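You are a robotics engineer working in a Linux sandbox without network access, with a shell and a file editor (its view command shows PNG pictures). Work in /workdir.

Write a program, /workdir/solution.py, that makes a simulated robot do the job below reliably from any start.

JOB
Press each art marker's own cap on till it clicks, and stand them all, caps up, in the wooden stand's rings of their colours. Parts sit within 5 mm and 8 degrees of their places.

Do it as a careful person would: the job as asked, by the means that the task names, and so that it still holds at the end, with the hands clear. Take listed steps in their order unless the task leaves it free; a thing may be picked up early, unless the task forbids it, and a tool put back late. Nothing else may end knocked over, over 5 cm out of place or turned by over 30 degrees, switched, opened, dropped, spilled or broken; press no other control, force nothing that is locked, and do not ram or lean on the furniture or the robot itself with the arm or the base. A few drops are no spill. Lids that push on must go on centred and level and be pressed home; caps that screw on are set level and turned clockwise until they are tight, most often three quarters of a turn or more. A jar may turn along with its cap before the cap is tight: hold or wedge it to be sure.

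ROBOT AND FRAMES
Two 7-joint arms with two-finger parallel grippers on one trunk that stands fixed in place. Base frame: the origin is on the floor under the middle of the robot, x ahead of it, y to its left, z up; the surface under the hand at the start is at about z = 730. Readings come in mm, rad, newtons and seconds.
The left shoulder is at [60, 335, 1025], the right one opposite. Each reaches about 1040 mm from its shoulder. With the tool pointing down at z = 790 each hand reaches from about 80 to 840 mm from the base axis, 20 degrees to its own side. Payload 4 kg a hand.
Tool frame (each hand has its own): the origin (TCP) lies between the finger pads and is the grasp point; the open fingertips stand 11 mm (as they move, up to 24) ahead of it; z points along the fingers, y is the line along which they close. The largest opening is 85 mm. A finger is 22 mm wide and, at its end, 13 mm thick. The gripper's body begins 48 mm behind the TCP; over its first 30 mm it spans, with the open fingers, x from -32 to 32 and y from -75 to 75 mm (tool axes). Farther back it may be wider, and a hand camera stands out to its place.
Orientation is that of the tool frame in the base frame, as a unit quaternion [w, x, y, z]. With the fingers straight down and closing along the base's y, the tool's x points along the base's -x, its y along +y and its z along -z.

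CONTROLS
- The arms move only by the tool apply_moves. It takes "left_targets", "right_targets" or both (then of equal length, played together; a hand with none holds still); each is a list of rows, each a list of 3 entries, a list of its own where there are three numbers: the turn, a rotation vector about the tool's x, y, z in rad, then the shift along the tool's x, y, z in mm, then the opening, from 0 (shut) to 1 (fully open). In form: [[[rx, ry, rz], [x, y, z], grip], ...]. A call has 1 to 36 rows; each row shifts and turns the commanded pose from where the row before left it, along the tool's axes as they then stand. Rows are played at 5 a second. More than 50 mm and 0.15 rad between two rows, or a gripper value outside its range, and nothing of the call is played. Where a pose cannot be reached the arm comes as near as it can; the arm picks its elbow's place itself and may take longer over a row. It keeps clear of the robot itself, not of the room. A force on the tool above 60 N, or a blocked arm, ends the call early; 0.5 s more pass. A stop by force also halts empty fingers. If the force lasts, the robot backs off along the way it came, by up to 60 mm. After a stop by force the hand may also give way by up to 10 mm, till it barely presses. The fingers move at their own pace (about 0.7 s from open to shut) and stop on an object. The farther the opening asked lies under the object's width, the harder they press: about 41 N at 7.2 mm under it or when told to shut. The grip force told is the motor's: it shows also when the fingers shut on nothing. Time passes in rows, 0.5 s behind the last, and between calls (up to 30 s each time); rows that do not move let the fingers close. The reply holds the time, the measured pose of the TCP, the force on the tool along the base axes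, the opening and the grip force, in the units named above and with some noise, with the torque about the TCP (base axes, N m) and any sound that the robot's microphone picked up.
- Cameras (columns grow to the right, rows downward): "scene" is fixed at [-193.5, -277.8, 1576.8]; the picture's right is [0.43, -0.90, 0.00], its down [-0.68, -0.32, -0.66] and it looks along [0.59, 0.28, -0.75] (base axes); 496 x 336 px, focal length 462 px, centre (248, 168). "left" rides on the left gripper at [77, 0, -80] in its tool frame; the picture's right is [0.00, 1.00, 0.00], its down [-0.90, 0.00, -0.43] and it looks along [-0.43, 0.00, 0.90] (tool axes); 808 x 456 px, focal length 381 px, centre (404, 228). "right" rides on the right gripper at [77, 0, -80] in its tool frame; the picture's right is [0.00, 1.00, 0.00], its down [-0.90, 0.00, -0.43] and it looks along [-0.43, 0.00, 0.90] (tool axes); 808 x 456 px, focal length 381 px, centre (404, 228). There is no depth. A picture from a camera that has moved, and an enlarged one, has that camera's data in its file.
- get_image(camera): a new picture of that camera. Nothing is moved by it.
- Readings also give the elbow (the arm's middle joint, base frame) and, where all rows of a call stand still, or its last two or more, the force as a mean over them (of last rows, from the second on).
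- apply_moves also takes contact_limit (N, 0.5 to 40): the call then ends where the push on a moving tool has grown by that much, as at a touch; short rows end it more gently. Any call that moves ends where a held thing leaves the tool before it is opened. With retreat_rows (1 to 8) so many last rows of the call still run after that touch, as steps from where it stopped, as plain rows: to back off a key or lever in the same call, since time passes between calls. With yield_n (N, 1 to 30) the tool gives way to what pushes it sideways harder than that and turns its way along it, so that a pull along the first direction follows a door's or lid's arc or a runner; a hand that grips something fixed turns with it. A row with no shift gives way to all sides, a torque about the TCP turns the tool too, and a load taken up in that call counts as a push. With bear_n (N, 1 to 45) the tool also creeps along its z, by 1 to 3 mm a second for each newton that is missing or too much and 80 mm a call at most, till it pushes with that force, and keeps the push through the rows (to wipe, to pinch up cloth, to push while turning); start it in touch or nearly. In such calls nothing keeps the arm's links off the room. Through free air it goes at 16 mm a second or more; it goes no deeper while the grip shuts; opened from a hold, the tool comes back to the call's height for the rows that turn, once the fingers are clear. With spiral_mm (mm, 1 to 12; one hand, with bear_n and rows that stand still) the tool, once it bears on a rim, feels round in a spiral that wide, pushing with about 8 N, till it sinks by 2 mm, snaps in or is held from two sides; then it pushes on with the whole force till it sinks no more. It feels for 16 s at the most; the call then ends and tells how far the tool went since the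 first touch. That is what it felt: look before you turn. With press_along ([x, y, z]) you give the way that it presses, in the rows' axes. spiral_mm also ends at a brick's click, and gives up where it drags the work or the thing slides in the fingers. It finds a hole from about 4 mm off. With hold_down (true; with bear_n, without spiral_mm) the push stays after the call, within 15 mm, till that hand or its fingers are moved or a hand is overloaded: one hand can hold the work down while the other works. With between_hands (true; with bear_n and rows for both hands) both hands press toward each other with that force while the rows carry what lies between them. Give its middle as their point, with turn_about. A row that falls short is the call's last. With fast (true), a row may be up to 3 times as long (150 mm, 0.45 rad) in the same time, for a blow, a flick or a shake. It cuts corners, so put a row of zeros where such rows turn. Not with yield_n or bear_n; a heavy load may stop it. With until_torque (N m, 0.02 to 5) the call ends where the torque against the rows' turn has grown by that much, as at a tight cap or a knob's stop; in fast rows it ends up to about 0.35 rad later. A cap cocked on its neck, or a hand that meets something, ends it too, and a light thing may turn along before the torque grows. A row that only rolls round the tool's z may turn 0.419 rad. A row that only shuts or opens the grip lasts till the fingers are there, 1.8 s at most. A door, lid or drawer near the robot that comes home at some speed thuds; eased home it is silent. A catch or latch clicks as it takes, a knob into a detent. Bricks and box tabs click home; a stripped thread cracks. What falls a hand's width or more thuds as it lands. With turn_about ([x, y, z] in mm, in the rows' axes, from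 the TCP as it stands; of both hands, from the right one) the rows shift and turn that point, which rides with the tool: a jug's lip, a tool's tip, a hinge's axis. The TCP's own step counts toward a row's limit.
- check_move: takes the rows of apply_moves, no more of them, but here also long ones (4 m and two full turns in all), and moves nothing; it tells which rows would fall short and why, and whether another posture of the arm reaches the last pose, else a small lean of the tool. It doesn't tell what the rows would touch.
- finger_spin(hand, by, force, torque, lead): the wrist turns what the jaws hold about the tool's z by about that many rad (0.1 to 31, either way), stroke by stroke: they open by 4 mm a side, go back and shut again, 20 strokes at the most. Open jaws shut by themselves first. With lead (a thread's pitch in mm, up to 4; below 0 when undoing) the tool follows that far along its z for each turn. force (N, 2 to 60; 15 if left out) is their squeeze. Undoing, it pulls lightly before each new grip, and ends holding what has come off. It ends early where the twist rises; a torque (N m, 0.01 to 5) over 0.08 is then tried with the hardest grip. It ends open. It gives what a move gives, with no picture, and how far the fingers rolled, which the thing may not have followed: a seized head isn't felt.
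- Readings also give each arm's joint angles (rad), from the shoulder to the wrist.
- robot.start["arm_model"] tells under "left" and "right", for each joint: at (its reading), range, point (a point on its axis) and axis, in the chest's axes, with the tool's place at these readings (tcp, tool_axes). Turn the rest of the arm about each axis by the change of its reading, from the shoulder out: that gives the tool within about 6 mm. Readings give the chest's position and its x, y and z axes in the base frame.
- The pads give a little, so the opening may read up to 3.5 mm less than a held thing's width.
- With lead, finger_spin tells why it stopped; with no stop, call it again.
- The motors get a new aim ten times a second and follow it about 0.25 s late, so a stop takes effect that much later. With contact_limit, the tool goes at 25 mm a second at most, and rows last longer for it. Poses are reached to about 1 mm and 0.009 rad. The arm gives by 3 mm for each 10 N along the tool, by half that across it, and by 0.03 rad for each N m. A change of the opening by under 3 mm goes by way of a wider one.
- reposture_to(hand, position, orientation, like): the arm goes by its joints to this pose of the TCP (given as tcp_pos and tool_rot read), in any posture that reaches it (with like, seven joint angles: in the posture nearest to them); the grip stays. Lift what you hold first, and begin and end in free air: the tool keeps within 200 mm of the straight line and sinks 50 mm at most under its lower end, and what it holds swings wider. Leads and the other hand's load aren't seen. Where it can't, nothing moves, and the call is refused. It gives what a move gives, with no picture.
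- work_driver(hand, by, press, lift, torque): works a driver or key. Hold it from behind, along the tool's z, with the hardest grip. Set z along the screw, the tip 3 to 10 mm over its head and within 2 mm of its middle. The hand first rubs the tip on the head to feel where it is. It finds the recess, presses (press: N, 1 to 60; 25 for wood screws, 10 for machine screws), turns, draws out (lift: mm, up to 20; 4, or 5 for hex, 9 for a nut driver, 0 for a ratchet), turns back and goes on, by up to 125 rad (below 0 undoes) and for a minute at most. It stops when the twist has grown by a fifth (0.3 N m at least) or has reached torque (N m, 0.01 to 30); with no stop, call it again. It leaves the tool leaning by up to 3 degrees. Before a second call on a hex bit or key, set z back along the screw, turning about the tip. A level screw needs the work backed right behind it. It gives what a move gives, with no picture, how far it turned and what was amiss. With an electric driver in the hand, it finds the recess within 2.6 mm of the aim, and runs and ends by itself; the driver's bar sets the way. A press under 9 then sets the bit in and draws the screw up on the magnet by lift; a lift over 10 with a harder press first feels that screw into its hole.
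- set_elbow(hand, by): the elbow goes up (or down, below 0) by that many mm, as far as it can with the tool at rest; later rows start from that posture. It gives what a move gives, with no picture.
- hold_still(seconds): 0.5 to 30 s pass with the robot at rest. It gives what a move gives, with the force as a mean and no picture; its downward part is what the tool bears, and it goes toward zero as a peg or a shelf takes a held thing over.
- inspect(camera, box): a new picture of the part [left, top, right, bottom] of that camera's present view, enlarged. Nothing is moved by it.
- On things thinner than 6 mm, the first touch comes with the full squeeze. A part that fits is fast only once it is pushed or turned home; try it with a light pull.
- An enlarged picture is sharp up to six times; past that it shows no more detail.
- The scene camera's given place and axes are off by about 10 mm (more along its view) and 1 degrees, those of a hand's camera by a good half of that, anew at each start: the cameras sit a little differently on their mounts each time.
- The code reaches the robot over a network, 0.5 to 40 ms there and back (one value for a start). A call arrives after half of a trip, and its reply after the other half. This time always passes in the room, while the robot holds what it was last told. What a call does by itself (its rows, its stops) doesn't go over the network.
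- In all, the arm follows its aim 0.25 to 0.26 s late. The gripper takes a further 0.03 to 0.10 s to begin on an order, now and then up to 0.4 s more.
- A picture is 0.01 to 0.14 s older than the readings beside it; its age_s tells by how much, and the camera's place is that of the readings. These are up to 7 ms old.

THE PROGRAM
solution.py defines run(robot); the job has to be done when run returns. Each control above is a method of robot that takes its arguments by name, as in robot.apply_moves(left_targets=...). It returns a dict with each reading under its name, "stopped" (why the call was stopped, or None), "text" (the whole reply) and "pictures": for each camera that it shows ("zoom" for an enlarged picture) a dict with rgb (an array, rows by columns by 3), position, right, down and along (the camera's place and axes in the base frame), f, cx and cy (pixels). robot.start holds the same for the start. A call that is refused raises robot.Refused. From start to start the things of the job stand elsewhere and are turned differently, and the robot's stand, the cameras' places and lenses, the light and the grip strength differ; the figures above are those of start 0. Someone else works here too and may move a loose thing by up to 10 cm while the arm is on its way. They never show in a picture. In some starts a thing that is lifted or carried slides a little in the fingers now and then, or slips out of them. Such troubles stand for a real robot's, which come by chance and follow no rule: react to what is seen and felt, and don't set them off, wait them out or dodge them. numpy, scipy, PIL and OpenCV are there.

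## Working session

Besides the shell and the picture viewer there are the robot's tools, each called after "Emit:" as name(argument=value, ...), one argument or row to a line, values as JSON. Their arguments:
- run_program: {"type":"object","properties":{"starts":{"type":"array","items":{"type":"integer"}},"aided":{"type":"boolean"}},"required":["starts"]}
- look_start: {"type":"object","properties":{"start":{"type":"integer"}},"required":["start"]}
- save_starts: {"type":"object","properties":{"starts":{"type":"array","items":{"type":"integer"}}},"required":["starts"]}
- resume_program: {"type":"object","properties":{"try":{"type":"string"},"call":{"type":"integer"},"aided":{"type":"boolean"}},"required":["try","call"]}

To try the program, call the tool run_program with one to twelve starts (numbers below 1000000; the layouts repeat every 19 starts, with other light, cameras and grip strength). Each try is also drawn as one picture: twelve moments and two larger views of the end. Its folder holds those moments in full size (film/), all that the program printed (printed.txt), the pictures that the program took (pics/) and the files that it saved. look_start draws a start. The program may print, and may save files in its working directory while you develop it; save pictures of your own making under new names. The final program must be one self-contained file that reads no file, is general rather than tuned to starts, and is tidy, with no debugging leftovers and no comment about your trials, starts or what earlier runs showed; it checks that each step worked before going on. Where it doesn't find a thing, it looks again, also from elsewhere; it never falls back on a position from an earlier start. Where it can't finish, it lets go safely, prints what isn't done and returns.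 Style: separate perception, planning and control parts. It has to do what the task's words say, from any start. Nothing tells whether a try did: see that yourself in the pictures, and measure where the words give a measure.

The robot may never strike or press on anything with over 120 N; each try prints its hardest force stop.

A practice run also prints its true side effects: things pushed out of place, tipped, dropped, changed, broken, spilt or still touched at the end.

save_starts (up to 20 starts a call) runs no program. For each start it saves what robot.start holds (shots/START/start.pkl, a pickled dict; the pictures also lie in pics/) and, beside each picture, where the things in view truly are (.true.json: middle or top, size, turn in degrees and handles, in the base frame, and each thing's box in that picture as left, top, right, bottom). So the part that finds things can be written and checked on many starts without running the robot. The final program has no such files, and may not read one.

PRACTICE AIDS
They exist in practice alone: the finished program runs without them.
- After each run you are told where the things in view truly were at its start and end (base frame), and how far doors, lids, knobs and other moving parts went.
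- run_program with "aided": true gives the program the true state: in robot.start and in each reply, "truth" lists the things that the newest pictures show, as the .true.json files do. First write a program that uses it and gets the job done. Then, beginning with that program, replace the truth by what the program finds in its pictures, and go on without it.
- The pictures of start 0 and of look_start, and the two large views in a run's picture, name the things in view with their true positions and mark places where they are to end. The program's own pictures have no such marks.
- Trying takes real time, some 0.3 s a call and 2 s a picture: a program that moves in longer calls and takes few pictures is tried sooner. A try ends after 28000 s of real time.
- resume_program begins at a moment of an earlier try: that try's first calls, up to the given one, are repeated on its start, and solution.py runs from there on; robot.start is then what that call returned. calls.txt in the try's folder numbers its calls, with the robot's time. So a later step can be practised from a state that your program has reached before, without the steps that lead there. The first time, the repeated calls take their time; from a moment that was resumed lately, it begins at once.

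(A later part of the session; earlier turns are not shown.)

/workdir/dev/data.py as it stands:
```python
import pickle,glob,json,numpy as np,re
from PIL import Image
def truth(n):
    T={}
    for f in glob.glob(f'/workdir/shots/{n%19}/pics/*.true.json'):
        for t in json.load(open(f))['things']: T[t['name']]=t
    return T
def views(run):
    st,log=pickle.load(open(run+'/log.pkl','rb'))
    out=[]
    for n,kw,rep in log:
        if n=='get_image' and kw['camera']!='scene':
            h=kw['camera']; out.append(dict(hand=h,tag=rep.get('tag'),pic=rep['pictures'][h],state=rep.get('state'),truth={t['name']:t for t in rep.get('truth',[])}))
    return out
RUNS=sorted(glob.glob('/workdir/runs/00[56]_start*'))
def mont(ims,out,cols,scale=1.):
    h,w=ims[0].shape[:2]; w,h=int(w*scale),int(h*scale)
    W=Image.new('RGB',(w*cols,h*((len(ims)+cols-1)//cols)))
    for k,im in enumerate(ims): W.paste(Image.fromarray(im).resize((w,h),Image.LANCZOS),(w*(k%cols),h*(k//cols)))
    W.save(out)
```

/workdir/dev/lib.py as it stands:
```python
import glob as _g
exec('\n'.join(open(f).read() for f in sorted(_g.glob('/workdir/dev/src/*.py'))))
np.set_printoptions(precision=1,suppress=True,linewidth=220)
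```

```bash
cd /workdir/dev; cat src/c_plan.py; cat src/d_control.py
```

```text
# ======================================================================================
# Planning
# ======================================================================================

SHOULDERS = {hand: np.array([60.0, 335.0 * SIDE[hand], 1025.0]) for hand in HANDS}
UPPER_ARM, FOREARM, WRIST_TO_TCP = 420.8, 314.4, 309.5
SWIVEL = rad(30)
TRAVEL_HEIGHT, HANGING_HEIGHT = 990.0, 1065.0
HAND_FOR = {MARKER: "left", CAPPED: "left", CAP: "right"}
# Where the camera is at a grasp: its heading from that of the rod. Capping needs the first.
FACING, BACKWARD, LENGTHWISE = (0.0,), (np.pi,), (np.pi / 2, -np.pi / 2)
CAP_GRIP_DEPTH, CAP_OPENING = 20.0, 26.0


# ---- The arms ----

def arm_shape(hand, pose, swivel):
    """Elbow and wrist, from the shoulder, with the elbow swung out so far from its highest place."""
    wrist = pose.backed(WRIST_TO_TCP).p - SHOULDERS[hand]
    distance = np.linalg.norm(wrist, axis=-1, keepdims=True)
    line = wrist / distance
    along = np.clip((UPPER_ARM ** 2 - FOREARM ** 2) / distance / 2 + distance / 2, 0, UPPER_ARM)
    off_line = (np.cos(swivel) * unit(EZ - line * line[..., 2:])
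                + np.sin(swivel) * SIDE[hand] * unit(np.cross(EZ, line)))
    return along * line + np.sqrt(UPPER_ARM ** 2 - along ** 2) * off_line, wrist


def wrist_state(hand, pose, swivel):
    """The wrist's distance from the shoulder, its bend and its roll."""
    elbow, wrist = arm_shape(hand, pose, swivel)
    forearm = np.einsum("...ji,...j->...i", pose.R, unit(elbow - wrist))
    return (np.linalg.norm(wrist, axis=-1), np.arccos(-forearm[..., 2]),
            np.arctan2(SIDE[hand] * forearm[..., 1], -forearm[..., 0]))


def easy_posture(hand, pose):
    """Joint angles that give a pose with the elbow somewhat out, and that elbow's place."""
    elbow, wrist = arm_shape(hand, pose, SWIVEL)
    upper, fore = unit(elbow), unit(wrist - elbow)
    bend = np.arccos(np.clip(upper @ fore, -1, 1))
    at_shoulder = axes_from(unit(fore - np.cos(bend) * upper), upper)
    at_wrist = (at_shoulder @ turn(bend * EY)).T @ pose.R @ turn(np.pi * EZ)
    first, last = (Rotation.from_matrix(R).as_euler("ZYZ") for R in (at_shoulder, at_wrist))
    signs = np.array([-SIDE[hand], 1, SIDE[hand], 1, SIDE[hand], 1, SIDE[hand]])
    return signs * np.concatenate([first, [bend], last]), SHOULDERS[hand] + elbow


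def ease(hand, pose):
    """How easily an arm takes a pose: 1 is far from all of its limits, below 0 is out of reach."""
    margins = [np.ones(pose.p.shape[:-1])]
    for swivel in SWIVEL + rad([-15, 0, 15]):
        distance, bend, roll = wrist_state(hand, pose, swivel)
        margins += [(distance - 255) / 50, (725 - distance) / 50, (bend - 0.2) / 0.3,
                    (2.0 - bend) / 0.3, (2.95 - np.abs(roll)) / 0.4]
    return np.min(margins, axis=0)


def lean_and_spin(hand, pose, roll):
    """The tool's lean from the vertical, and its spin counted as the wrist winds to this roll."""
    z = pose.R[:, 2]
    lean = unit(np.cross(-EZ, z)) * np.arccos(np.clip(-z[2], -1, 1))
    spin = heading_of(-turn(lean).T @ pose.R[:, 0])
    about = heading_of(pose.p - SHOULDERS[hand]) + SIDE[hand] * (np.pi - roll)
    return np.append(lean, about + wrap(spin - about))


def plan_path(hand, start, roll, goals, step):
    """Poses, a row apart, on straight lines through the goals, that do not overwind the wrist."""
    path, attitude = [start], lean_and_spin(hand, start, roll)
    for goal in goals:
        start = path[-1]
        change = lean_and_spin(hand, goal, wrist_state(hand, goal, SWIVEL)[2]) - attitude
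        if np.linalg.norm(turn_vector(goal.R @ start.R.T)) < 0.3:
            change[3] = wrap(change[3])
        count = int(max(np.linalg.norm(goal.p - start.p) / step, np.linalg.norm(change) / 0.12)) + 1
        for share in np.arange(1, count + 1) / count:
            between = attitude + share * change
            path.append(Pose(start.p + share * (goal.p - start.p),
                             turn(between[:3]) @ turn(between[3] * EZ) @ DOWN))
        attitude = attitude + change
    return path


# ---- The gripper and what is in its way ----

def fingertip(opening):
    return np.interp(opening, (0, 26, 55, 85), (24.0, 23.7, 20.5, 11.0))


def clearance(poses, opening, obstacles):
    """For each pose, the least gap between the hand and obstacles given as rows x, y, z, radius."""
    near = np.linalg.norm(obstacles[:, :2] - poses.p[:, :2].mean(axis=0), axis=1) < 190
    obstacles = obstacles[near]
    x, y, z = np.moveaxis((obstacles[:, :3] - poses.p[:, None]) @ poses.R, -1, 0)
    half = opening / 2
    half_width = np.interp(-z, (-3, 27, 65), (half + 13, half + 31, max(half + 40, 68)))
    half_depth = np.interp(-z, (-3, 15), (11, 19))
    fingers = np.max([np.abs(y) - half_width, np.abs(x) - half_depth, z - fingertip(opening)], 0)
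    body = np.maximum(np.hypot(x, y) - 42, z + 48)
    camera = np.max([np.abs(x - 78) - 32, np.abs(y) - 25, z + 68], axis=0)
    return (np.min([fingers, body, camera], axis=0) - obstacles[:, 3]).min(axis=1, initial=100.0)


def stand_obstacles(stand, standing):
    """The rims of the stand's tiers and the markers that stand in it."""
    length, width = STAND_HALF
    points = []
    for top, (near, far) in zip(TIER_HEIGHTS, ((-width, 0), (0, width))):
        corners = np.array([[-length, near, top], [length, near, top], [length, far, top],
                            [-length, far, top], [-length, near, top]])
        points += [np.linspace(a, b, int(np.linalg.norm(b - a) / 6), endpoint=False)
                   for a, b in zip(corners, corners[1:])]
    rows = [spheres(stand.pose.apply(np.concatenate(points)), 0.0)]
    rows += [spheres(stand.seat(colour).at(np.arange(43.0, 140.0, 8.0)), CAP_RADIUS)
             for colour in standing]
    return np.concatenate(rows)


def spheres(points, radius):
    return np.column_stack([points, np.full(len(points), radius)])


# ---- Grasps ----

@dataclass
class Grasp:
    hand: str
    pose: Pose
    opening: float
    width: float
    gap: float
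    feasible: bool


def plan_grasp(hand, rod, sides, obstacles):
    """The best grasp from above of a lying rod, with the fingertips down on the table."""
    lengthwise = sides == LENGTHWISE
    width = LENGTH[CAP] if lengthwise else 2 * (CAP_RADIUS if rod.kind == CAP else BARREL_RADIUS)
    opening = width + 8.0
    stations = (21.0,) if rod.kind == CAP else (66.0, 56.0, 76.0)
    side, station, pitch, roll = combinations(sides, stations, rad(np.arange(-25, 26, 5)),
                                              rad(np.arange(-15, 16, 5)))
    R = (axes_from(level(heading_of(rod.axis) + side), -EZ) @ turns(EX, roll) @ turns(EY, pitch))
    lowest_corner = 11 * np.abs(R[:, 2, 0]) + (opening / 2 + 8) * np.abs(R[:, 2, 1])
    bite = (rod.middle[2] - TABLE - lowest_corner) / -R[:, 2, 2]
    poses = Pose(rod.at(station) + (bite - fingertip(opening))[:, None] * R[:, :, 2], R)
    gaps, eases = clearance(poses, opening, obstacles), ease(hand, poses)
    feasible = (gaps > 1.0) & (eases > 0) & (bite > 2.5)
    # Leaning the hand back toward the robot keeps it off whatever stands behind the work.
    lean = 0.08 if rod.kind == CAP else 0.25
    scores = (100 * feasible + 2 * np.minimum(gaps, 8) + 6 * eases + 2 * np.minimum(bite, 4.5)
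              + 8 * np.minimum(R[:, 0, 2], lean) - 6 * np.abs(roll) - 2 * np.abs(pitch)
              - 0.1 * np.abs(station - stations[0]))
    k = scores.argmax()
    return Grasp(hand, poses[k], opening, width, gaps[k], bool(feasible[k]))


def grasp_choices(rod):
    """The hands and sides from which a rod may be taken, the most useful first."""
    own = HAND_FOR[rod.kind]
    ways = (FACING, BACKWARD, LENGTHWISE) if rod.kind == CAP else (FACING, BACKWARD)
    return [(hand, sides) for hand in (own, OTHER[own]) for sides in ways]


def next_colour(colours, lying, stand, standing):
    """The colour whose marker, once it stands, is least in the way of the things still to be taken."""
    def room_left(colour):
        obstacles = stand_obstacles(stand, standing + [colour])
        near = [rod for rod in lying if rod.colour != colour
                and rod.distance_to(stand.ring(colour)) < 150]
        return min([7.0] + [plan_grasp(HAND_FOR[rod.kind], rod, FACING, obstacles).gap
                            for rod in near])

    return max(colours, key=room_left)


def pose_holding(held, goal, closing):
    """The tool pose or poses that put a held rod on a goal, with the fingers closing this way."""
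    R = axes_from(goal.axis, closing) @ axes_from(held.axis, EY).T
    return Pose(goal.origin - R @ held.origin, R)


def plan_lay_down(hand, held, is_free, around, obstacles):
    """A free place on the table for a held rod from which it is easy to take, and the tool's pose."""
    steps = np.arange(-200.0, 200.1, 20.0)
    dx, dy, heading = combinations(steps, steps, rad(np.arange(-90, 91, 15)))
    length, axes = LENGTH[held.kind], level(heading)
    middles = np.column_stack([around[0] + dx, around[1] + dy,
                               np.full(len(dx), lying_height(held.kind))])
    along, aside = combinations(np.arange(-length / 2 - 35, length / 2 + 46, 9.0),
                                np.arange(-36.0, 37.0, 9.0))
    probes = (middles[:, None] + along[:, None] * axes[:, None]
              + aside[:, None] * np.cross(EZ, axes)[:, None])
    facing = axes_from(axes, -EZ)
    R = facing @ axes_from(held.axis, EZ).T
    poses = Pose(middles - R @ held.middle, R)
    retake = Pose(middles + 16 * EZ, facing)
    scores = (30 * is_free(probes).mean(axis=1) + ease(hand, poses)
              + ease(HAND_FOR[held.kind], retake) - np.hypot(dx, dy) / 400 - 0.2 * np.abs(heading))
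    for k in np.argsort(-scores)[:2000]:
        if clearance(poses[[k]], 50.0, obstacles)[0] > 15 and ease(hand, poses[k]) > 0:
            return held.carried(poses[k]), poses[k]
    return None, None


# ---- Looking ----

def plan_view(hand, target, distance, heading):
    """A pose that shows a target from this far, with the camera on about the heading's side."""
    spin, lean_x, lean_y = combinations(rad(np.arange(-60, 61, 20)), rad(np.arange(-30, 31, 10)),
                                        rad(np.arange(-30, 31, 10)))
    R = turn(np.outer(lean_x, EX) + np.outer(lean_y, EY)) @ axes_from(level(heading + spin), -EZ)
    places = target - R @ (CAMERA_PLACE + distance * unit([-0.3, 0.0, 0.95]))
    places[:, 2] = np.maximum(places[:, 2], TRAVEL_HEIGHT)
    poses = Pose(places, R)
    return poses[(4 * np.minimum(ease(hand, poses), 0.7) - np.abs(spin)
                  - 2 * np.hypot(lean_x, lean_y)).argmax()]


def plan_sighting(over, held, ring):
    """A pose near the one over a ring that shows the ring, though not right behind the held tail."""
    def fault(pose):
        x, _, z = pose.inverse().apply(ring) - CAMERA_PLACE
        eye = pose.apply(CAMERA_PLACE)
        behind = np.linalg.norm(np.cross(ring - eye, unit(pose.apply(held.origin) - eye)))
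        return (max(x + 0.15 * z, 0.0) + 5 * max(36.0 - behind, 0.0) - 100 * min(ease("right", pose), 0.2)
                + 0.1 * np.linalg.norm(pose.p - over.p))

    steps = np.arange(-60.0, 61.0, 15.0)
    return min((over.shifted([dx, dy, 0.0]) for dx in steps for dy in steps), key=fault)


# ---- Capping, handing over and standing up ----

def meeting_point(stand):
    """Where the hands meet: in the air beside the stand, over the side where the caps lie."""
    return np.array([np.clip(stand.x - 30, 350, 560), np.clip(stand.y - 190, -260, -60), 960.0])


def plan_capping(marker, cap, stand, gap):
    """Poses of both hands that hold marker and cap in line, this far apart, from two sides."""
    axis = unit([-0.66, -0.6, -0.45])
    level_closing = unit(np.cross(-EZ, axis))
    nib = meeting_point(stand) + 40 * axis
    return {"left": pose_holding(marker, marker.placed(nib - LENGTH[MARKER] * axis, axis),
                                 turn(rad(45) * axis) @ level_closing),
            "right": pose_holding(cap, cap.placed(nib + (gap + LENGTH[CAP]) * axis, -axis),
                                  turn(rad(-45) * axis) @ -level_closing)}


def plan_offer(capped, stand):
    """The left hand's pose that holds the cap's end up toward the right hand."""
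    axis = unit([0.0, -1.0, 1.2])
    origin = meeting_point(stand) - BARREL_LENGTH * axis + 30 * EZ
    return pose_holding(capped, capped.placed(origin, axis), -EX)


def hanging(colour, tilt):
    """A capped marker held by the end of its cap, with its tail tilted toward the camera."""
    axis = -np.array([np.sin(tilt), 0.0, np.cos(tilt)])
    cap_end = fingertip(0) * EZ + CAP_GRIP_DEPTH * axis
    return Rod(colour, CAPPED, cap_end - LENGTH[CAPPED] * axis, axis)


def plan_takeover(wanted, capped):
    """The right hand's easiest closing direction that keeps its camera off that of the left hand."""
    closings = turns(capped.axis, rad(np.arange(-40, 41, 10))) @ np.cross(capped.axis, EX)
    eases = ease("right", pose_holding(wanted, capped, -closings))
    return -closings[(eases - 0.02 * np.abs(np.arange(-4, 5))).argmax()]


def plan_insertion(held, stand, standing):
    """A score, and the right hand's closing direction, for lowering a held marker into its ring."""
    seat, obstacles = stand.seat(held.colour), stand_obstacles(stand, standing)
    closings = level(rad(np.arange(0, 360, 5)))
    seated = pose_holding(held, seat, closings)
    entering = seated.shifted((HOLE_DEPTH + 15) * EZ)
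    eases = np.minimum(ease("right", seated), ease("right", entering))
    gaps = clearance(seated, CAP_OPENING, obstacles)
    eyes = entering.p + entering.R @ CAMERA_PLACE
    sight = stand.ring(held.colour) + np.multiply.outer(np.linspace(0.2, 0.8, 13),
                                                        eyes - stand.ring(held.colour))
    sight_gaps = np.min([np.full(len(eyes), 25.0)]
                        + [stand.seat(colour).distance_to(sight).min(axis=0)
                           for colour in standing], axis=0)
    scores = 10 * eases + np.minimum(gaps, 12) + 0.2 * sight_gaps - 50 * ((eases < 0) | (gaps < 2))
    return scores.max(), closings[scores.argmax()]


def choose_hanging(colour, stand, standing):
    """How the marker should hang in the right hand: as straight as reach and room allow."""
    return max((hanging(colour, tilt) for tilt in rad([5, 12, 19, 26])),
               key=lambda held: plan_insertion(held, stand, standing)[0] - 6 * abs(held.axis[0]))


def plan_over_ring(held, stand, closing):
    """The pose that has the tail over its ring and above all caps, leaning if reach needs it."""
    tail = np.append(stand.ring(held.colour)[:2], HANGING_HEIGHT - LENGTH[CAPPED] - 4)
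    inward = unit((SHOULDERS["right"] - tail) * [1, 1, 0])
    poses = [pose_holding(held, held.placed(tail, EZ + np.tan(lean) * inward), closing)
             for lean in rad(np.arange(0, 29, 4))]
    return max(poses, key=lambda pose: min(ease("right", pose), 0.3))
# ======================================================================================
# Control
# ======================================================================================

FAST, SLOW, CREEP = 45.0, 12.0, 3.0
ROWS_A_CALL = 36


class Mishap(Exception):
    """A step did not work."""


class Arms:
    """Moves the hands from where they are measured to be, and takes their pictures."""

    def __init__(self, robot):
        self.robot = robot
        self.reading = robot.start
        self.sounds = ""
        self.openings = {hand: FULL_OPENING for hand in HANDS}
        self.cameras = {}

    def pose(self, hand):
        w, x, y, z = self.reading[hand + "_tool_rot"]
        return Pose(np.array(self.reading[hand + "_tcp_pos"], float),
                    Rotation.from_quat([x, y, z, w]).as_matrix())

    def width(self, hand):
        return self.reading[hand + "_width"]

    def look(self, hand):
        picture = self.robot.get_image(camera=hand)["pictures"][hand]
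        if hand not in self.cameras:
            self.cameras[hand] = Camera(picture)
        return Shot(picture, self.cameras[hand], self.pose(hand).p)

    def wait(self, seconds):
        self.reading = self.robot.hold_still(seconds=seconds)

    def _row(self, hand, start, end):
        return [turn_vector(start.R.T @ end.R).tolist(), (start.R.T @ (end.p - start.p)).tolist(),
                self.openings[hand] / FULL_OPENING]

    def _still(self, hand):
        return [[0.0] * 3, [0.0] * 3, self.openings[hand] / FULL_OPENING]

    def _rows(self, hand, goals, step):
        roll = self.reading[hand + "_joint angles"][6]
        path = plan_path(hand, self.pose(hand), roll, goals, step)
        return [self._row(hand, start, end) for start, end in zip(path, path[1:])]

    def _play(self, rows, **options):
        """Plays rows for one hand or both. Returns why they ended early, or None."""
        count = max(len(own) for own in rows.values())
        rows = {hand: own + [self._still(hand)] * (count - len(own)) for hand, own in rows.items()}
        for first in range(0, count, ROWS_A_CALL):
            targets = {hand + "_targets": own[first:first + ROWS_A_CALL]
                       for hand, own in rows.items()}
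            try:
                self.reading = self.robot.apply_moves(**targets, **options)
            except self.robot.Refused as refusal:
                return str(refusal)
            self.sounds += str(self.reading.get("heard") or "")
            if self.reading["stopped"]:
                return self.reading["stopped"]
            if "out of reach" in self.reading["text"]:
                return "out of reach"
        return None

    def move(self, paths, step=FAST):
        """Takes one hand or both through lists of poses in free air, and lets them come to rest."""
        trouble = self._play({hand: self._rows(hand, goals, step) + [self._still(hand)]
                              for hand, goals in paths.items()})
        if trouble:
            raise Mishap(f"a move ended early: {trouble}")

    def relax(self, hand):
        """Brings an arm back to an easy posture where its elbow has strayed. The tool stays."""
        pose = self.pose(hand)
        angles, elbow = easy_posture(hand, pose)
        strayed = (np.linalg.norm(elbow - self.reading[hand + "_elbow"]) > 70
                   or np.abs(angles - self.reading[hand + "_joint angles"]).max() > 1.2)
        if strayed and np.abs(angles).max() < 3.0:
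            try:
                self.reading = self.robot.reposture_to(
                    hand=hand, position=pose.p.tolist(), like=angles.tolist(),
                    orientation=list(self.reading[hand + "_tool_rot"]))
            except self.robot.Refused:
                return

    def settle(self, hand, goal, step=FAST, point=np.zeros(3)):
        """Moves a hand to a pose, till a point that rides with the tool is just where it should be."""
        for _ in range(4):
            self.move({hand: [goal]}, step)
            if np.linalg.norm(self.pose(hand).apply(point) - goal.apply(point)) < 0.9:
                return

    def feel(self, hand, shift, force, step=CREEP):
        """Shifts a hand till it meets this force. Returns whether it did."""
        rows = self._rows(hand, [self.pose(hand).shifted(shift)], step)
        trouble = self._play({hand: rows}, contact_limit=force)
        if trouble and "force" not in trouble:
            raise Mishap(f"a move ended early: {trouble}")
        return bool(trouble)

    def search_hole(self, hand, force):
        """Presses down with a held thing and feels round for the hole under it."""
        self._play({hand: [self._still(hand)] * 2}, bear_n=force, spiral_mm=5,
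                   press_along=(self.pose(hand).R.T @ -EZ).tolist())

    def set_opening(self, hand, opening):
        """Opens or shuts the fingers. Returns the width that they then have."""
        self.openings[hand] = float(opening)
        self._play({hand: [self._still(hand)] * 2})
        return self.width(hand)
```

```bash
cd /workdir/dev; cat src/e_task.py; cat build.py devtail.py ev.py
```

```text
# ======================================================================================
# The job
# ======================================================================================

ROUNDS, ATTEMPTS = 2, 6
HOVER = 130.0
EMPTY = 8.0


class Job:
    def __init__(self, robot):
        self.arms = Arms(robot)
        self.stand = None
        self.lying, self.last_seen = {}, {}
        self.held = {hand: None for hand in HANDS}
        self.capped, self.standing = set(), []

    # ---- Getting about ----

    def go(self, goals):
        """Takes one hand or both up above all that stands on the table, across, and down to a pose."""
        paths = {}
        for hand, goal in goals.items():
            held, pose = self.held[hand], self.arms.pose(hand)
            hangs = held and held.hangs
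            paths[hand] = [pose.raised_to(HANGING_HEIGHT) if hangs else pose.backed_to(TRAVEL_HEIGHT),
                           goal.backed_to(TRAVEL_HEIGHT)]
        self.arms.move(paths)
        for hand, goal in goals.items():
            if goal.R[2, 2] < -0.85 and not self.held[hand]:
                self.arms.relax(hand)
        self.arms.move({hand: [goal] for hand, goal in goals.items()})

    def make_way(self, hand, y):
        """Takes a hand aside, if need be, so that the other one can work at this y."""
        pose = self.arms.pose(hand)
        if SIDE[hand] * (pose.p[1] - y) < 290:
            place = np.array([np.clip(pose.p[0], 380, 560), y + 310 * SIDE[hand], 1030.0])
            self.go({hand: Pose(place, axes_from(EX, -EZ))})

    def travel(self, hand, goal):
        self.make_way(OTHER[hand], goal.p[1])
        self.go({hand: goal})

    def view(self, hand, target, distance=380.0, heading=0.0):
        self.travel(hand, plan_view(hand, target, distance, heading))
        return self.arms.look(hand)

    def obstacles(self):
        return stand_obstacles(self.stand, self.standing)

    # ---- Looking ----

    def survey(self):
        """Finds the stand, learns how the cameras sit, and notes where the things lie."""
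        self.arms.move({hand: [self.arms.pose(hand).raised_to(1080),
                               Pose(np.array([330.0, 170 * SIDE[hand], 1080.0]), DOWN)]
                        for hand in HANDS})
        overview = {hand: self.arms.look(hand) for hand in HANDS}
        self.stand = find_stand(overview["left"]) or find_stand(overview["right"])
        places = [np.array([x, y, TABLE]) for x in (450, 700) for y in (0, 300, -300)]
        while self.stand is None and places:
            place = places.pop(0)
            self.stand = find_stand(self.view("left" if place[1] >= 0 else "right", place))
        if self.stand is None:
            raise Mishap("the stand was not found")
        for hand in HANDS:
            self.learn_camera(hand, overview[hand])
        for hand in HANDS:
            for colour in COLOURS:
                self.note(overview[hand], colour, MARKER if hand == "left" else CAP)

    def learn_camera(self, hand, overview):
        shots = [overview]
        for heading in rad([-90, 0, -45, -135]) * SIDE[hand]:
            shots.append(self.view(hand, self.stand.pose.p + 50 * EZ, 330.0, heading))
            if len(shots) >= 3 and calibrate(self.arms.cameras[hand], shots):
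                break
        self.stand = find_stand(shots[-1]) or self.stand

    def note(self, shot, colour, kind):
        """Looks for a lying thing in a picture and keeps its place. Returns it, or None."""
        rod, known = find_lying(shot, colour, kind), self.lying.get((colour, kind))
        if rod and kind == CAP:
            same = known and abs(known.axis @ rod.axis) > 0.7
            likely = known.axis if same else rod.middle - SHOULDERS["right"]
            rod = rod if rod.axis @ likely > 0 else rod.reversed()
        if rod:
            self.lying[colour, kind] = rod
        return rod

    def search(self, colour, kind):
        """Looks from one place after another for a thing that is not where it was thought to be."""
        known = self.lying.pop((colour, kind), None)
        last = known.middle if known else self.last_seen.get((colour, kind))
        side = SIDE[HAND_FOR[kind]]
        places = [] if last is None else [np.append(last[:2], TABLE)]
        places += [np.array([np.clip(self.stand.x + dx, 280, 760), self.stand.y + side * dy, TABLE])
                   for dy in (230, 0, -230, 460, -460) for dx in (-90, 110)]
        for heading in (0.0, 1.0):
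            for place in places:
                hand = "left" if place[1] > self.stand.y else "right"
                shot = self.view(hand, place, heading=-heading * rad(90) * SIDE[hand])
                if self.note(shot, colour, kind):
                    return
        if kind == CAPPED:
            self.capped.discard(colour)
        raise Mishap(f"the {kind} was not found")

    def check_hold(self, hand):
        """Measures how the thing sits in a hand's fingers. Returns the picture."""
        guess = self.held[hand]
        if self.arms.width(hand) < EMPTY:
            raise Mishap(f"the {guess.kind} has left the {hand} hand")
        shot = self.arms.look(hand)
        seen = find_held(shot, guess)
        if seen is None:
            raise Mishap(f"the {guess.kind} was not seen in the {hand} hand")
        self.held[hand] = seen
        self.last_seen[seen.colour, seen.kind] = shot.tool.p
        return shot

    def in_hand(self, hand):
        return self.held[hand].carried(self.arms.pose(hand))

    # ---- Taking up and laying down ----

    def choose_grasp(self, rod, obstacles):
        """The most useful grasp that is feasible, else the one with the most room."""
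        grasps = []
        for hand, sides in grasp_choices(rod):
            grasps.append(plan_grasp(hand, rod, sides, obstacles))
            if grasps[-1].feasible:
                return grasps[-1]
        grasp = max(grasps, key=lambda g: g.gap + 20 * min(ease(g.hand, g.pose), 0))
        if grasp.gap < -5:
            raise Mishap(f"there is no room to take the {rod.kind}")
        return grasp

    def approach(self, colour, kind):
        """Brings a hand over a thing, looking again till it is seen close by. Returns the grasp."""
        grasp, clutter = None, np.zeros((0, 4))
        for _ in range(5):
            if (colour, kind) not in self.lying:
                self.search(colour, kind)
            last, rod = grasp, self.lying[colour, kind]
            grasp = self.choose_grasp(rod, np.concatenate([self.obstacles(), clutter]))
            hand = grasp.hand
            if self.held[hand]:
                self.lay_down(hand)
            self.arms.openings[hand] = grasp.opening
            hover = grasp.pose.backed(HOVER)
            if last and last.hand == hand and np.linalg.norm(last.pose.p - grasp.pose.p) < 15 \
                    and np.linalg.norm(turn_vector(last.pose.R @ grasp.pose.R.T)) < rad(25):
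                return grasp
            self.travel(hand, hover)
            shot = self.arms.look(hand)
            self.check_stand(shot)
            rod = self.note(shot, colour, kind)
            if rod is None:
                self.search(colour, kind)
                grasp = None
            clutter = spheres(find_clutter(shot, self.lying[colour, kind]), 1.0)
        raise Mishap(f"the {kind} was not seen from close by")

    def pick_up(self, colour, kind):
        """Takes a thing from the table with whichever hand can. Returns that hand."""
        grasp = self.approach(colour, kind)
        hand, pose = grasp.hand, grasp.pose
        self.arms.move({hand: [pose.backed(90), pose.backed(24)]}, 30.0)
        self.arms.settle(hand, pose.backed(24), point=fingertip(grasp.opening) * EZ)
        self.arms.feel(hand, 27 * pose.R[:, 2], 4.0)
        if self.arms.pose(hand).p[2] > pose.p[2] + 4:
            self.arms.move({hand: [pose.backed(HOVER)]})
            raise Mishap(f"the fingers met something above the {kind}")
        if abs(self.arms.set_opening(hand, 0) - grasp.width) > 3.5:
            self.arms.set_opening(hand, grasp.opening)
            self.arms.move({hand: [pose.backed(HOVER)]})
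            raise Mishap(f"the fingers did not close on the {kind}")
        self.held[hand] = self.lying.pop((colour, kind)).carried(self.arms.pose(hand).inverse())
        self.last_seen[colour, kind] = pose.p
        self.arms.move({hand: [pose.backed(HOVER)]}, 30.0)
        return hand

    def fetch(self, colour, kind):
        """Gets a thing into its hand with its front end toward the camera, or a step nearer to that."""
        hand = self.pick_up(colour, kind)
        if hand == HAND_FOR[kind] and self.held[hand].axis[0] > 0.7:
            shot = self.check_hold(hand)
            if kind != CAP or shows_mouth(shot, self.in_hand(hand)):
                return
            self.held[hand] = self.held[hand].reversed()
        self.lay_down(hand)

    def lay_down(self, hand):
        """Lays what a hand holds on a free part of the table."""
        held = self.held[hand]
        around = self.stand.pose.p + [-30.0, 210.0 * SIDE[hand], 0.0]
        around[0] = np.clip(around[0], 380, 640)
        shots = [self.view(hand, around + [dx, 0, 0]) for dx in (-110, 40)]

        def is_free(points):
            classes = np.array([shot.classes_at(points) for shot in shots])
            return (classes == WOOD).any(axis=0) & ((classes == WOOD) | (classes >= DARK)).all(axis=0)

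        rod, pose = plan_lay_down(hand, held, is_free, around, self.obstacles())
        if pose is None:
            raise Mishap(f"there is no place to lay the {held.kind} down")
        self.travel(hand, pose.shifted(25 * EZ))
        self.arms.feel(hand, -32 * EZ, 3.0)
        self.arms.set_opening(hand, self.arms.width(hand) + 9)
        self.held[hand], self.lying[held.colour, held.kind] = None, rod
        self.arms.move({hand: [self.arms.pose(hand).backed(HOVER)]}, 30.0)

    # ---- Capping ----

    def try_cap(self, tilt, force):
        """Lines the cap up and pushes it on. Returns whether it clicked; if not, takes it off again.

        The tilt is about the line of the fingers that hold the cap, where its aim is least sure.
        """
        self.check_hold("left")
        shot = self.check_hold("right")
        marker, cap = self.in_hand("left"), self.held["right"]
        marker = find_offered(shot, marker, self.arms.pose("left").R[:, 1]) or marker
        self.held["left"] = marker.carried(self.arms.pose("left").inverse())
        closing = self.arms.pose("right").R[:, 1]
        axis = turn(tilt * closing) @ -marker.axis
        in_line = cap.placed(marker.at(LENGTH[MARKER] + 5) - LENGTH[CAP] * axis, axis)
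        start = pose_holding(cap, in_line, closing)
        self.arms.settle("right", start, SLOW, cap.end)
        self.arms.sounds = ""
        self.arms.feel("right", -(40 + 1.5 * force) * marker.axis, force)
        if "snap" in self.arms.sounds:
            return True
        self.arms.move({"right": [start, start.shifted(15 * marker.axis)]}, SLOW)
        return False

    def press_cap(self):
        """Brings cap and marker together and presses the cap on till it clicks."""
        poses = plan_capping(self.held["left"], self.held["right"], self.stand, 25.0)
        self.make_way("right", poses["left"].p[1] + 60)
        self.go({hand: poses[hand].backed(70) for hand in HANDS})
        self.arms.move({hand: [poses[hand]] for hand in HANDS})
        if not any(self.try_cap(rad(tilt), force) for tilt, force in ((0, 10), (3, 14), (-3, 14))):
            raise Mishap("the cap did not click")
        self.held["left"].kind, self.held["right"] = CAPPED, None
        self.capped.add(self.held["left"].colour)
        self.arms.set_opening("right", 40)
        self.arms.move({"right": [self.arms.pose("right").backed(90)]}, 25.0)

    def hand_over(self):
        """The right hand takes the capped marker from the left one, by the end of its cap."""
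        wanted = choose_hanging(self.held["left"].colour, self.stand, self.standing)
        offer = plan_offer(self.held["left"], self.stand)
        capped = self.held["left"].carried(offer)
        closing = plan_takeover(wanted, capped)
        self.arms.openings["right"] = 36.0
        ready = pose_holding(wanted, capped.shifted(130 * capped.axis), closing)
        self.make_way("right", offer.p[1] + 150)
        self.arms.move({"left": [offer], "right": [ready]})
        self.check_hold("left")
        capped = self.in_hand("left")
        pose = pose_holding(wanted, capped, closing)
        self.arms.settle("right", pose.shifted(32 * capped.axis), point=wanted.end)
        if self.arms.feel("right", -32 * capped.axis, 4.0, 5.0):
            self.arms.move({"right": [ready]})
            raise Mishap("the fingers met the cap's end")
        if abs(self.arms.set_opening("right", 0) - 2 * CAP_RADIUS) > 3.5:
            self.arms.set_opening("right", 36)
            self.arms.move({"right": [ready]})
            raise Mishap("the fingers did not close on the cap")
        self.held["right"] = self.in_hand("left").carried(self.arms.pose("right").inverse())
        self.held["left"] = None
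        self.arms.set_opening("left", 40)
        self.arms.move({"left": [self.arms.pose("left").backed(90)]}, 25.0)

    # ---- Standing up ----

    def check_stand(self, shot):
        """Takes the stand's place from a picture, if it shows it. Returns how far off it was."""
        seen = find_stand(shot)
        if seen is None:
            return 0.0
        last, self.stand = self.stand, seen
        return max(np.linalg.norm(seen.ring(colour) - last.ring(colour)) for colour in COLOURS)

    def stand_up(self):
        """Lowers the marker in the right hand into its ring and lets it go."""
        colour = self.held["right"].colour
        _, closing = plan_insertion(self.held["right"], self.stand, self.standing)
        over = plan_over_ring(self.held["right"], self.stand, closing)
        self.travel("right", plan_sighting(over, self.held["right"], self.stand.ring(colour)))
        self.check_stand(self.check_hold("right"))

        def above(height):
            seat = self.stand.seat(colour)
            return pose_holding(self.held["right"], seat.shifted((HOLE_DEPTH + height) * EZ), closing)

        over = plan_over_ring(self.held["right"], self.stand, closing)
        self.arms.move({"right": [over, above(25)]}, 30.0)
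        if self.check_stand(self.arms.look("right")) > 8:
            raise Mishap("the stand was not where it had been seen")
        self.arms.settle("right", above(6), SLOW, self.held["right"].origin)
        for attempt in range(2):
            self.arms.feel("right", -(HOLE_DEPTH + 30) * EZ, 4.0)
            depth = self.stand.ring(colour)[2] - self.in_hand("right").origin[2]
            if self.arms.width("right") < EMPTY:
                raise Mishap("the marker has left the right hand")
            if depth > HOLE_DEPTH - 10:
                break
            self.arms.search_hole("right", 6.0)
        else:
            raise Mishap("the marker did not go into its ring")
        self.arms.set_opening("right", CAP_OPENING)
        self.held["right"] = None
        self.standing.append(colour)
        self.arms.move({"right": [self.arms.pose("right").shifted(70 * EZ)]}, 20.0)
        if not find_standing(self.arms.look("right"), self.stand.seat(colour)):
            self.inspect([colour])

    def inspect(self, colours):
        """Looks from several sides whether these markers stand. Those that don't are to do again."""
        doubtful = list(colours)
        for hand, heading in (("right", 90), ("left", -90), ("right", 30), ("left", -30)):
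            if not doubtful:
                return
            shot = self.view(hand, self.stand.pose.p + 90 * EZ, 300.0, rad(heading))
            self.check_stand(shot)
            doubtful = [colour for colour in doubtful
                        if not find_standing(shot, self.stand.seat(colour))]
        for colour in doubtful:
            print(f"{colour}: the marker was not seen standing in its ring")
            self.standing.remove(colour)

    # ---- The whole ----

    def take_stock(self):
        """Notes what has left the fingers, and lets it come to rest."""
        for hand, held in self.held.items():
            if held and self.arms.width(hand) < EMPTY:
                print(f"{held.colour}: the {held.kind} slipped out of the {hand} hand")
                self.held[hand] = None
                self.arms.wait(2.0)

    def next_step(self, colour):
        left, right = (self.held[hand] and self.held[hand].kind for hand in HANDS)
        if right == CAPPED:
            self.stand_up()
        elif left == CAPPED:
            self.hand_over()
        elif colour in self.capped:
            self.fetch(colour, CAPPED)
        elif left == MARKER and right == CAP:
            self.press_cap()
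        else:
            self.fetch(colour, CAP if left == MARKER else MARKER)

    def finish(self, colour):
        """Works on one colour till its marker stands or too much has gone wrong."""
        mishaps = 0
        for _ in range(4 * ATTEMPTS):
            if colour in self.standing or mishaps == ATTEMPTS:
                break
            try:
                self.next_step(colour)
            except Mishap as mishap:
                print(f"{colour}: {mishap}")
                mishaps += 1
            self.take_stock()
        for hand in HANDS:
            if self.held[hand]:
                self.lay_down(hand)

    def run(self):
        self.survey()
        for _ in range(ROUNDS):
            todo = [colour for colour in COLOURS if colour not in self.standing]
            if not todo:
                break
            while todo:
                colour = next_colour(todo, list(self.lying.values()), self.stand, self.standing)
                todo.remove(colour)
                self.finish(colour)
            self.inspect(self.standing)
        for hand in HANDS:
            self.make_way(hand, self.stand.y)


def run(robot):
    job = Job(robot)
    try:
        job.run()
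    except Mishap as mishap:
        print(f"Stopped: {mishap}")
    missing = [colour for colour in COLOURS if colour not in job.standing]
    print("Not done: " + ", ".join(missing) if missing else "All markers are capped and stand.")
import sys,glob
src='\n\n'.join(open(f).read().rstrip('\n')+'\n' for f in sorted(glob.glob('/workdir/dev/src/*.py')))
if len(sys.argv)>1 and sys.argv[1]=='final': open('/workdir/solution.py','w').write(src)
else:
    lim=sys.argv[1] if len(sys.argv)>1 else '8'; tl=sys.argv[2] if len(sys.argv)>2 else '3000'
    open('/workdir/solution.py','w').write(src+f'\nLIMIT={lim}; TLIMIT={tl}\n'+open('/workdir/dev/devtail.py').read())

# ---- development recorder (not part of the final program) ----
import pickle, functools, traceback, time
np.set_printoptions(precision=1, suppress=True, linewidth=220)
_T=open('trace.txt','w'); _LOG=[]; _EV=[]; _JOB=[]
def _say(*a): print(f'[{len(_LOG)}]',*a,file=_T,flush=True)
class _Rec:
    def __init__(s,r): s.r=r; s.start=r.start; s.Refused=r.Refused
    def __getattr__(s,name):
        def f(**kw):
            try: rep=getattr(s.r,name)(**kw)
            except s.r.Refused as e:
                _LOG.append((name,kw,{'refused':str(e)})); _say('REFUSED',name,e); raise
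            _LOG.append((name,kw,{k:v for k,v in rep.items() if k!='pictures'}))
            if rep.get('t',0)>TLIMIT: raise TimeoutError('time limit of the trial')
            odd=[l[:230] for l in rep['text'].split('\n') if name!='get_image' and not l.startswith(('t:','left_','right_','chest','left joints','right joints'))]
            if odd: _say('   !!',name,odd)
            return rep
        return f
def _swivel(h,r):
    pose=Pose(np.array(r[h+'_tcp_pos']),Rotation.from_quat(r[h+'_tool_rot'][1:]+r[h+'_tool_rot'][:1]).as_matrix())
    u=unit(pose.backed(309.5).p-SHOULDERS[h]); e=np.array(r[h+'_elbow'])-SHOULDERS[h]
    return np.degrees(np.arctan2(e@unit(np.cross(EZ,u))*SIDE[h],e@unit(EZ-u*u[2])))
def _wrap(cls,name):
    f=getattr(cls,name)
    @functools.wraps(f)
    def g(s,*a,**k):
        _say('>',name,*[x for x in a if isinstance(x,str)],'t=%.0f'%s.arms.reading['t'],'sw %.0f %.0f'%tuple(_swivel(h,s.arms.reading) for h in HANDS))
        try: return f(s,*a,**k)
        except Mishap as e:
            _say('MISHAP',name,e); raise
    setattr(cls,name,g)
for _n in ('survey','search','fetch','lay_down','press_cap','hand_over','stand_up','inspect','finish'): _wrap(Job,_n)
_look=Arms.look
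def _look2(s,hand):
    shot=_look(s,hand); j=_JOB[0]
    import copy,sys
    _EV.append(dict(call=len(_LOG),hand=hand,tcp=shot.tool.p,cast=shot.camera.cast,turn=shot.camera.turn,shift=shot.camera.shift,
        held={h:(r and (r.colour,r.kind,r.origin,r.axis)) for h,r in j.held.items()},poses={h:(s.pose(h).p,s.pose(h).R) for h in HANDS},
        stand=j.stand and (j.stand.x,j.stand.y,j.stand.heading),standing=list(j.standing),
        where=[f.name for f in traceback.extract_stack()[:-1] if hasattr(Job,f.name)],
        lying={k:(r.origin,r.axis) for k,r in j.lying.items()}))
    return shot
Arms.look=_look2
_held=find_held
def find_held(shot,guess):
    r=_held(shot,guess)
    if r is None: _say('   held',guess.kind,'NOT SEEN')
    else: _say('   held',guess.kind,'mid',r.middle,'d',r.middle-guess.middle,'daxis',np.degrees(np.cross(guess.axis,r.axis)),'score %.2f'%rod_score(shot,r.carried(shot.tool),(-9,22) if r.kind==CAP else (112,141) if r.hangs else (-9,88)))
    return r
_off=find_offered
def find_offered(shot,guess,closing):
    r=_off(shot,guess,closing)
    _say('   offered',*(('NOT SEEN',) if r is None else ('dnib',(r.end-guess.end)@axes_from(guess.axis,closing),'score %.2f'%rod_score(shot,r,(-9,88)))))
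    return r
_std=find_standing
def find_standing(shot,seat):
    r=_std(shot,seat)
    _say('   standing',seat.colour,*(('NOT SEEN',) if r is None else ('dtop',r.end-seat.end,'score %.2f'%rod_score(shot,r,(-9,88)))))
    return r
_feel=Arms.feel
def _feel2(s,hand,shift,force,step=CREEP):
    p=s.pose(hand).p; r=_feel(s,hand,shift,force,step)
    _say('   feel',hand,r,'went %.1f of %.1f'%((s.pose(hand).p-p)@unit(shift),np.linalg.norm(shift)),'z %.1f'%s.pose(hand).p[2],'F',np.array(s.reading[hand+'_force']),'tip',_JOB[0].held[hand] and _JOB[0].in_hand(hand).origin)
    return r
Arms.feel=_feel2
_init=Job.__init__
def _init2(s,r): _init(s,r); _JOB.append(s)
Job.__init__=_init2
_fin=Job.finish
def _fin2(s,c):
    if len(s.standing)>=LIMIT or s.arms.reading['t']>TLIMIT: return
    _fin(s,c)
Job.finish=_fin2
_run=run
def run(robot):
    try: _run(_Rec(robot))
    except Exception: traceback.print_exc(file=_T); print('CRASH',traceback.format_exc()[-600:])
    finally:
        _T.flush(); pickle.dump(({k:v for k,v in robot.start.items() if k!='pictures'},_LOG,_EV),open('log.pkl','wb'))
"""Loads the shots of a recorded run."""
import pickle,json,glob,numpy as np,cv2
from PIL import Image
import lib
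from lib import *
from data import mont
class Ev:
    def __init__(s,run,e,log):
        s.__dict__.update(e); s.run=run; s.rep=log[e['call']-1][2]
        s.truth={t['name']:t for t in s.rep.get('truth',[])}
    @property
    def shot(s):
        if not hasattr(s,'_s'):
            f=s.file
            pic=json.load(open(f+'.json')); pic['rgb']=np.array(Image.open(f+'.png').convert('RGB'))
            cam=Camera.__new__(Camera); cam.cast,cam.turn,cam.shift=s.cast,s.turn,s.shift
            s._s=Shot(pic,cam,s.tcp)
        return s._s
    def rod(s,h): return s.held[h] and Rod(*s.held[h])
    def pose(s,h): return Pose(*s.poses[h])
def load(run):
    run=glob.glob(f'/workdir/runs/{run}*')[0]
    st,log,ev=pickle.load(open(run+'/log.pkl','rb'))
    E=[Ev(run,e,log) for e in ev]
    files=sorted((f[:-4] for f in glob.glob(run+'/pics/*.png') if not f.split('/')[-1].startswith('000')),key=lambda f:int(f.split('/')[-1].split('_')[0]))
    for e,f in zip(E,files): e.file=f
    return E[:len(files)],log
PAL=np.array([[255,0,0],[255,140,0],[255,255,0],[0,200,0],[0,200,200],[0,0,255],[140,0,255],[255,130,200],[150,110,70],[220,220,220],[0,0,0]],np.uint8)
def draw(shot,rods=(),pts=None,classes=False,text=''):
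    im=(PAL[shot.classes] if classes else shot.rgb.astype(np.uint8)).copy()
    for r in rods:
        if r is None: continue
        for p in shot.project(rod_outline(r,shot.eye).points): cv2.circle(im,tuple(int(v) for v in np.clip(np.rint(p),-1e4,1e4)),1,(0,255,0) if r.colour!='green' else (255,0,255),-1)
    if pts is not None and len(pts):
        for p in shot.project(pts): cv2.circle(im,tuple(int(v) for v in np.clip(np.rint(p),-1e4,1e4)),1,(255,0,255),-1)
    cv2.putText(im,text,(4,22),0,0.7,(255,255,255),2)
    return im
```

```bash
cd /workdir/dev; sed -i "s|run=glob.glob(f'/workdir/runs/{run}\*')\[0\]|run=sorted(glob.glob(f'/workdir/runs/{run}*'),key=len)[0]|" ev.py; grep -n "run=sorted" ev.py; cat t13.py t12.py t8.py tr.sh post.py lib.py; ls /workdir/runs; df -h /workdir
```

```text
22:    run=sorted(glob.glob(f'/workdir/runs/{run}*'),key=len)[0]
"""hanging fits: tail errors of prior and fit; classes on the true tail"""
from ev import *
import sys,collections
cnt=collections.defaultdict(lambda:np.zeros(12)); ims=[]; errs=[]
for run in sys.argv[1:]:
  E,log=load(run); seen=set()
  for e in E:
    if 'check_hold' not in e.where or not e.rod(e.hand).hangs: continue
    g=e.rod(e.hand); m,c=e.truth.get(g.colour+' art marker'),e.truth.get(g.colour+' art marker cap')
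    if not m: continue
    first=g.colour not in seen; seen.add(g.colour)
    R=e.shot.tool.R; gw=g.carried(e.shot.tool)
    if c: ax=unit(np.subtract(c['centre'],m['centre']))
    else: ax=None
    # the axis from the grip point and the true middle
    grip=gw.at(132); grip=grip if not c else np.array(c['centre'])+11*ax
    ax=unit(grip-m['centre']); true=gw.placed(m['centre']-67*ax,ax)
    r=find_held(e.shot,g); w=r and r.carried(e.shot.tool)
    near,aside,_=facing_frame(true.origin,true.axis,e.shot.eye)
    st,sd=combinations(np.arange(6,30,3.),np.array([-3,0,3.]))
    cnt[g.colour]+=np.bincount(e.shot.classes_at(true.at(st)+6.5*near+sd[:,None]*aside),minlength=12)
    print(run[4:],e.call,g.colour.ljust(6),'first' if first else 'again','tilt %.0f'%np.degrees(np.arcsin(-g.axis[0])),'prior',(gw.origin-true.origin)@R,'fit',w and (w.origin-true.origin)@R,w and 'sc %.2f'%rod_score(e.shot,w,(112,141)))
    if w is None or np.linalg.norm(((w.origin-true.origin)@R)[:2])>3: ims.append(draw(e.shot,[w],text=str(e.call))[:,270:540])
for c in COLOURS: print(c.ljust(7),(100*cnt[c]/max(cnt[c].sum(),1)).round().astype(int))
if ims: mont(ims[:12],'m.png',6,1)
"""pictures + classes for run:call pairs"""
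from ev import *
import sys
ims=[];cl=[]; cache={}
for a in sys.argv[1:]:
    run,c=a.split(':')
    if run not in cache: cache[run]=load(run)[0]
    e=min(cache[run],key=lambda e:abs(e.call-int(c))); r=e.rod(e.hand); w=None
    if r and 'check_hold' in e.where:
        f=find_held(e.shot,r); w=f and f.carried(e.shot.tool)
    ims.append(draw(e.shot,[w],text=str(e.call))[:,270:540]); cl.append(draw(e.shot,classes=True)[:,270:540])
mont(ims+cl,'m.png',len(ims),1)
"""all in-hand fits of some runs against the truth"""
from ev import *
import sys,time
kinds=sys.argv[1]; ims=[]
def hid(r): return (-9,22) if r.kind==CAP else (112,141) if r.hangs else (-9,88)
for run in sys.argv[2:]:
  E,log=load(run); first={}
  for e in E:
    if 'check_hold' not in e.where: continue
    g=e.rod(e.hand); tag='h' if g.hangs else {MARKER:'m',CAP:'c',CAPPED:'k'}[g.kind]
    if tag not in kinds: continue
    g0=first.setdefault((g.colour,tag),g)
    m,c=e.truth.get(g.colour+' art marker'),e.truth.get(g.colour+' art marker cap')
    r=find_held(e.shot,g0)
    if r is None: print(run,e.call,tag,'none'); ims.append(draw(e.shot,[],text=str(e.call))[:,250:560]); continue
    w=r.carried(e.shot.tool); R=e.shot.tool.R; o=''
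    if tag=='c' and c: o='err %s tilt err %.1f mouth %s'%((w.middle-c['centre'])@R,np.degrees(np.arccos(-w.axis[2]))-c['tilt'],shows_mouth(e.shot,w))
    elif m: 
        o='err %s tilt err %.1f'%((w.at(67)-m['centre'])@R,np.degrees(np.arccos(w.axis[2]))-m['tilt'])
        if c and tag!='m': o+=' cap err %s'%((w.at(121)-c['centre'])@R)
    print(run,e.call,g.colour,tag,'pitch %.1f (prior %.1f)'%tuple(np.degrees(np.arctan2(x.axis[2],x.axis[0])) for x in (r,g0)),o,'sc %.2f'%rod_score(e.shot,w,hid(r)))
    ims.append(draw(e.shot,[w],text=str(e.call))[:,250:560])
mont(ims[:18],'m.png',6,0.85)
#!/bin/bash
# tr.sh run from to : trace lines of calls in a range
awk -v a=$2 -v b=$3 '{n=substr($1,2)+0} n>=a && n<=b' /workdir/runs/$1/trace.txt | grep -v '!! apply_moves \["stopped in row [0-9]* ([a-z]* hand): the force on the tool changed' | cut -c1-${4:-210}
"""posture margins in recorded runs"""
import pickle,sys,glob,numpy as np
np.set_printoptions(precision=2,suppress=True,linewidth=200)
for run in sys.argv[1:]:
  for d in sorted(glob.glob(f'/workdir/runs/{run}*')):
    st,log,ev=pickle.load(open(d+'/log.pkl','rb'))
    R=[(k,r) for k,(n,kw,r) in enumerate(log,1) if 'left_elbow' in r]
    o=d.split('/')[-1]
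    for h in ('left','right'):
        el=np.array([r[h+'_elbow'] for k,r in R]); q=np.array([r[h+'_joint angles'] for k,r in R])
        o+=f' | {h[0]} elbow z {el[:,2].min():.0f}@{R[el[:,2].argmin()][0]} qmax {np.abs(q).max(0)} q4min {q[:,3].min():.2f}'
    print(o,'repost',sum(n=='reposture_to' for n,_,_ in log))
import glob as _g
exec('\n'.join(open(f).read() for f in sorted(_g.glob('/workdir/dev/src/*.py'))))
np.set_printoptions(precision=1,suppress=True,linewidth=220)
002_start7
003_start0
004_start0
005_start0
005_start6
006_start10
006_start13
006_start17
006_start3
006_start4
007_start0
008_start0
009_start0
009_start13
009_start6
010_start1
010_start16
010_start18
010_start19
Filesystem      Size  Used Avail Use% Mounted on
/dev/vda        252G  2.2G   80G   3% /
```

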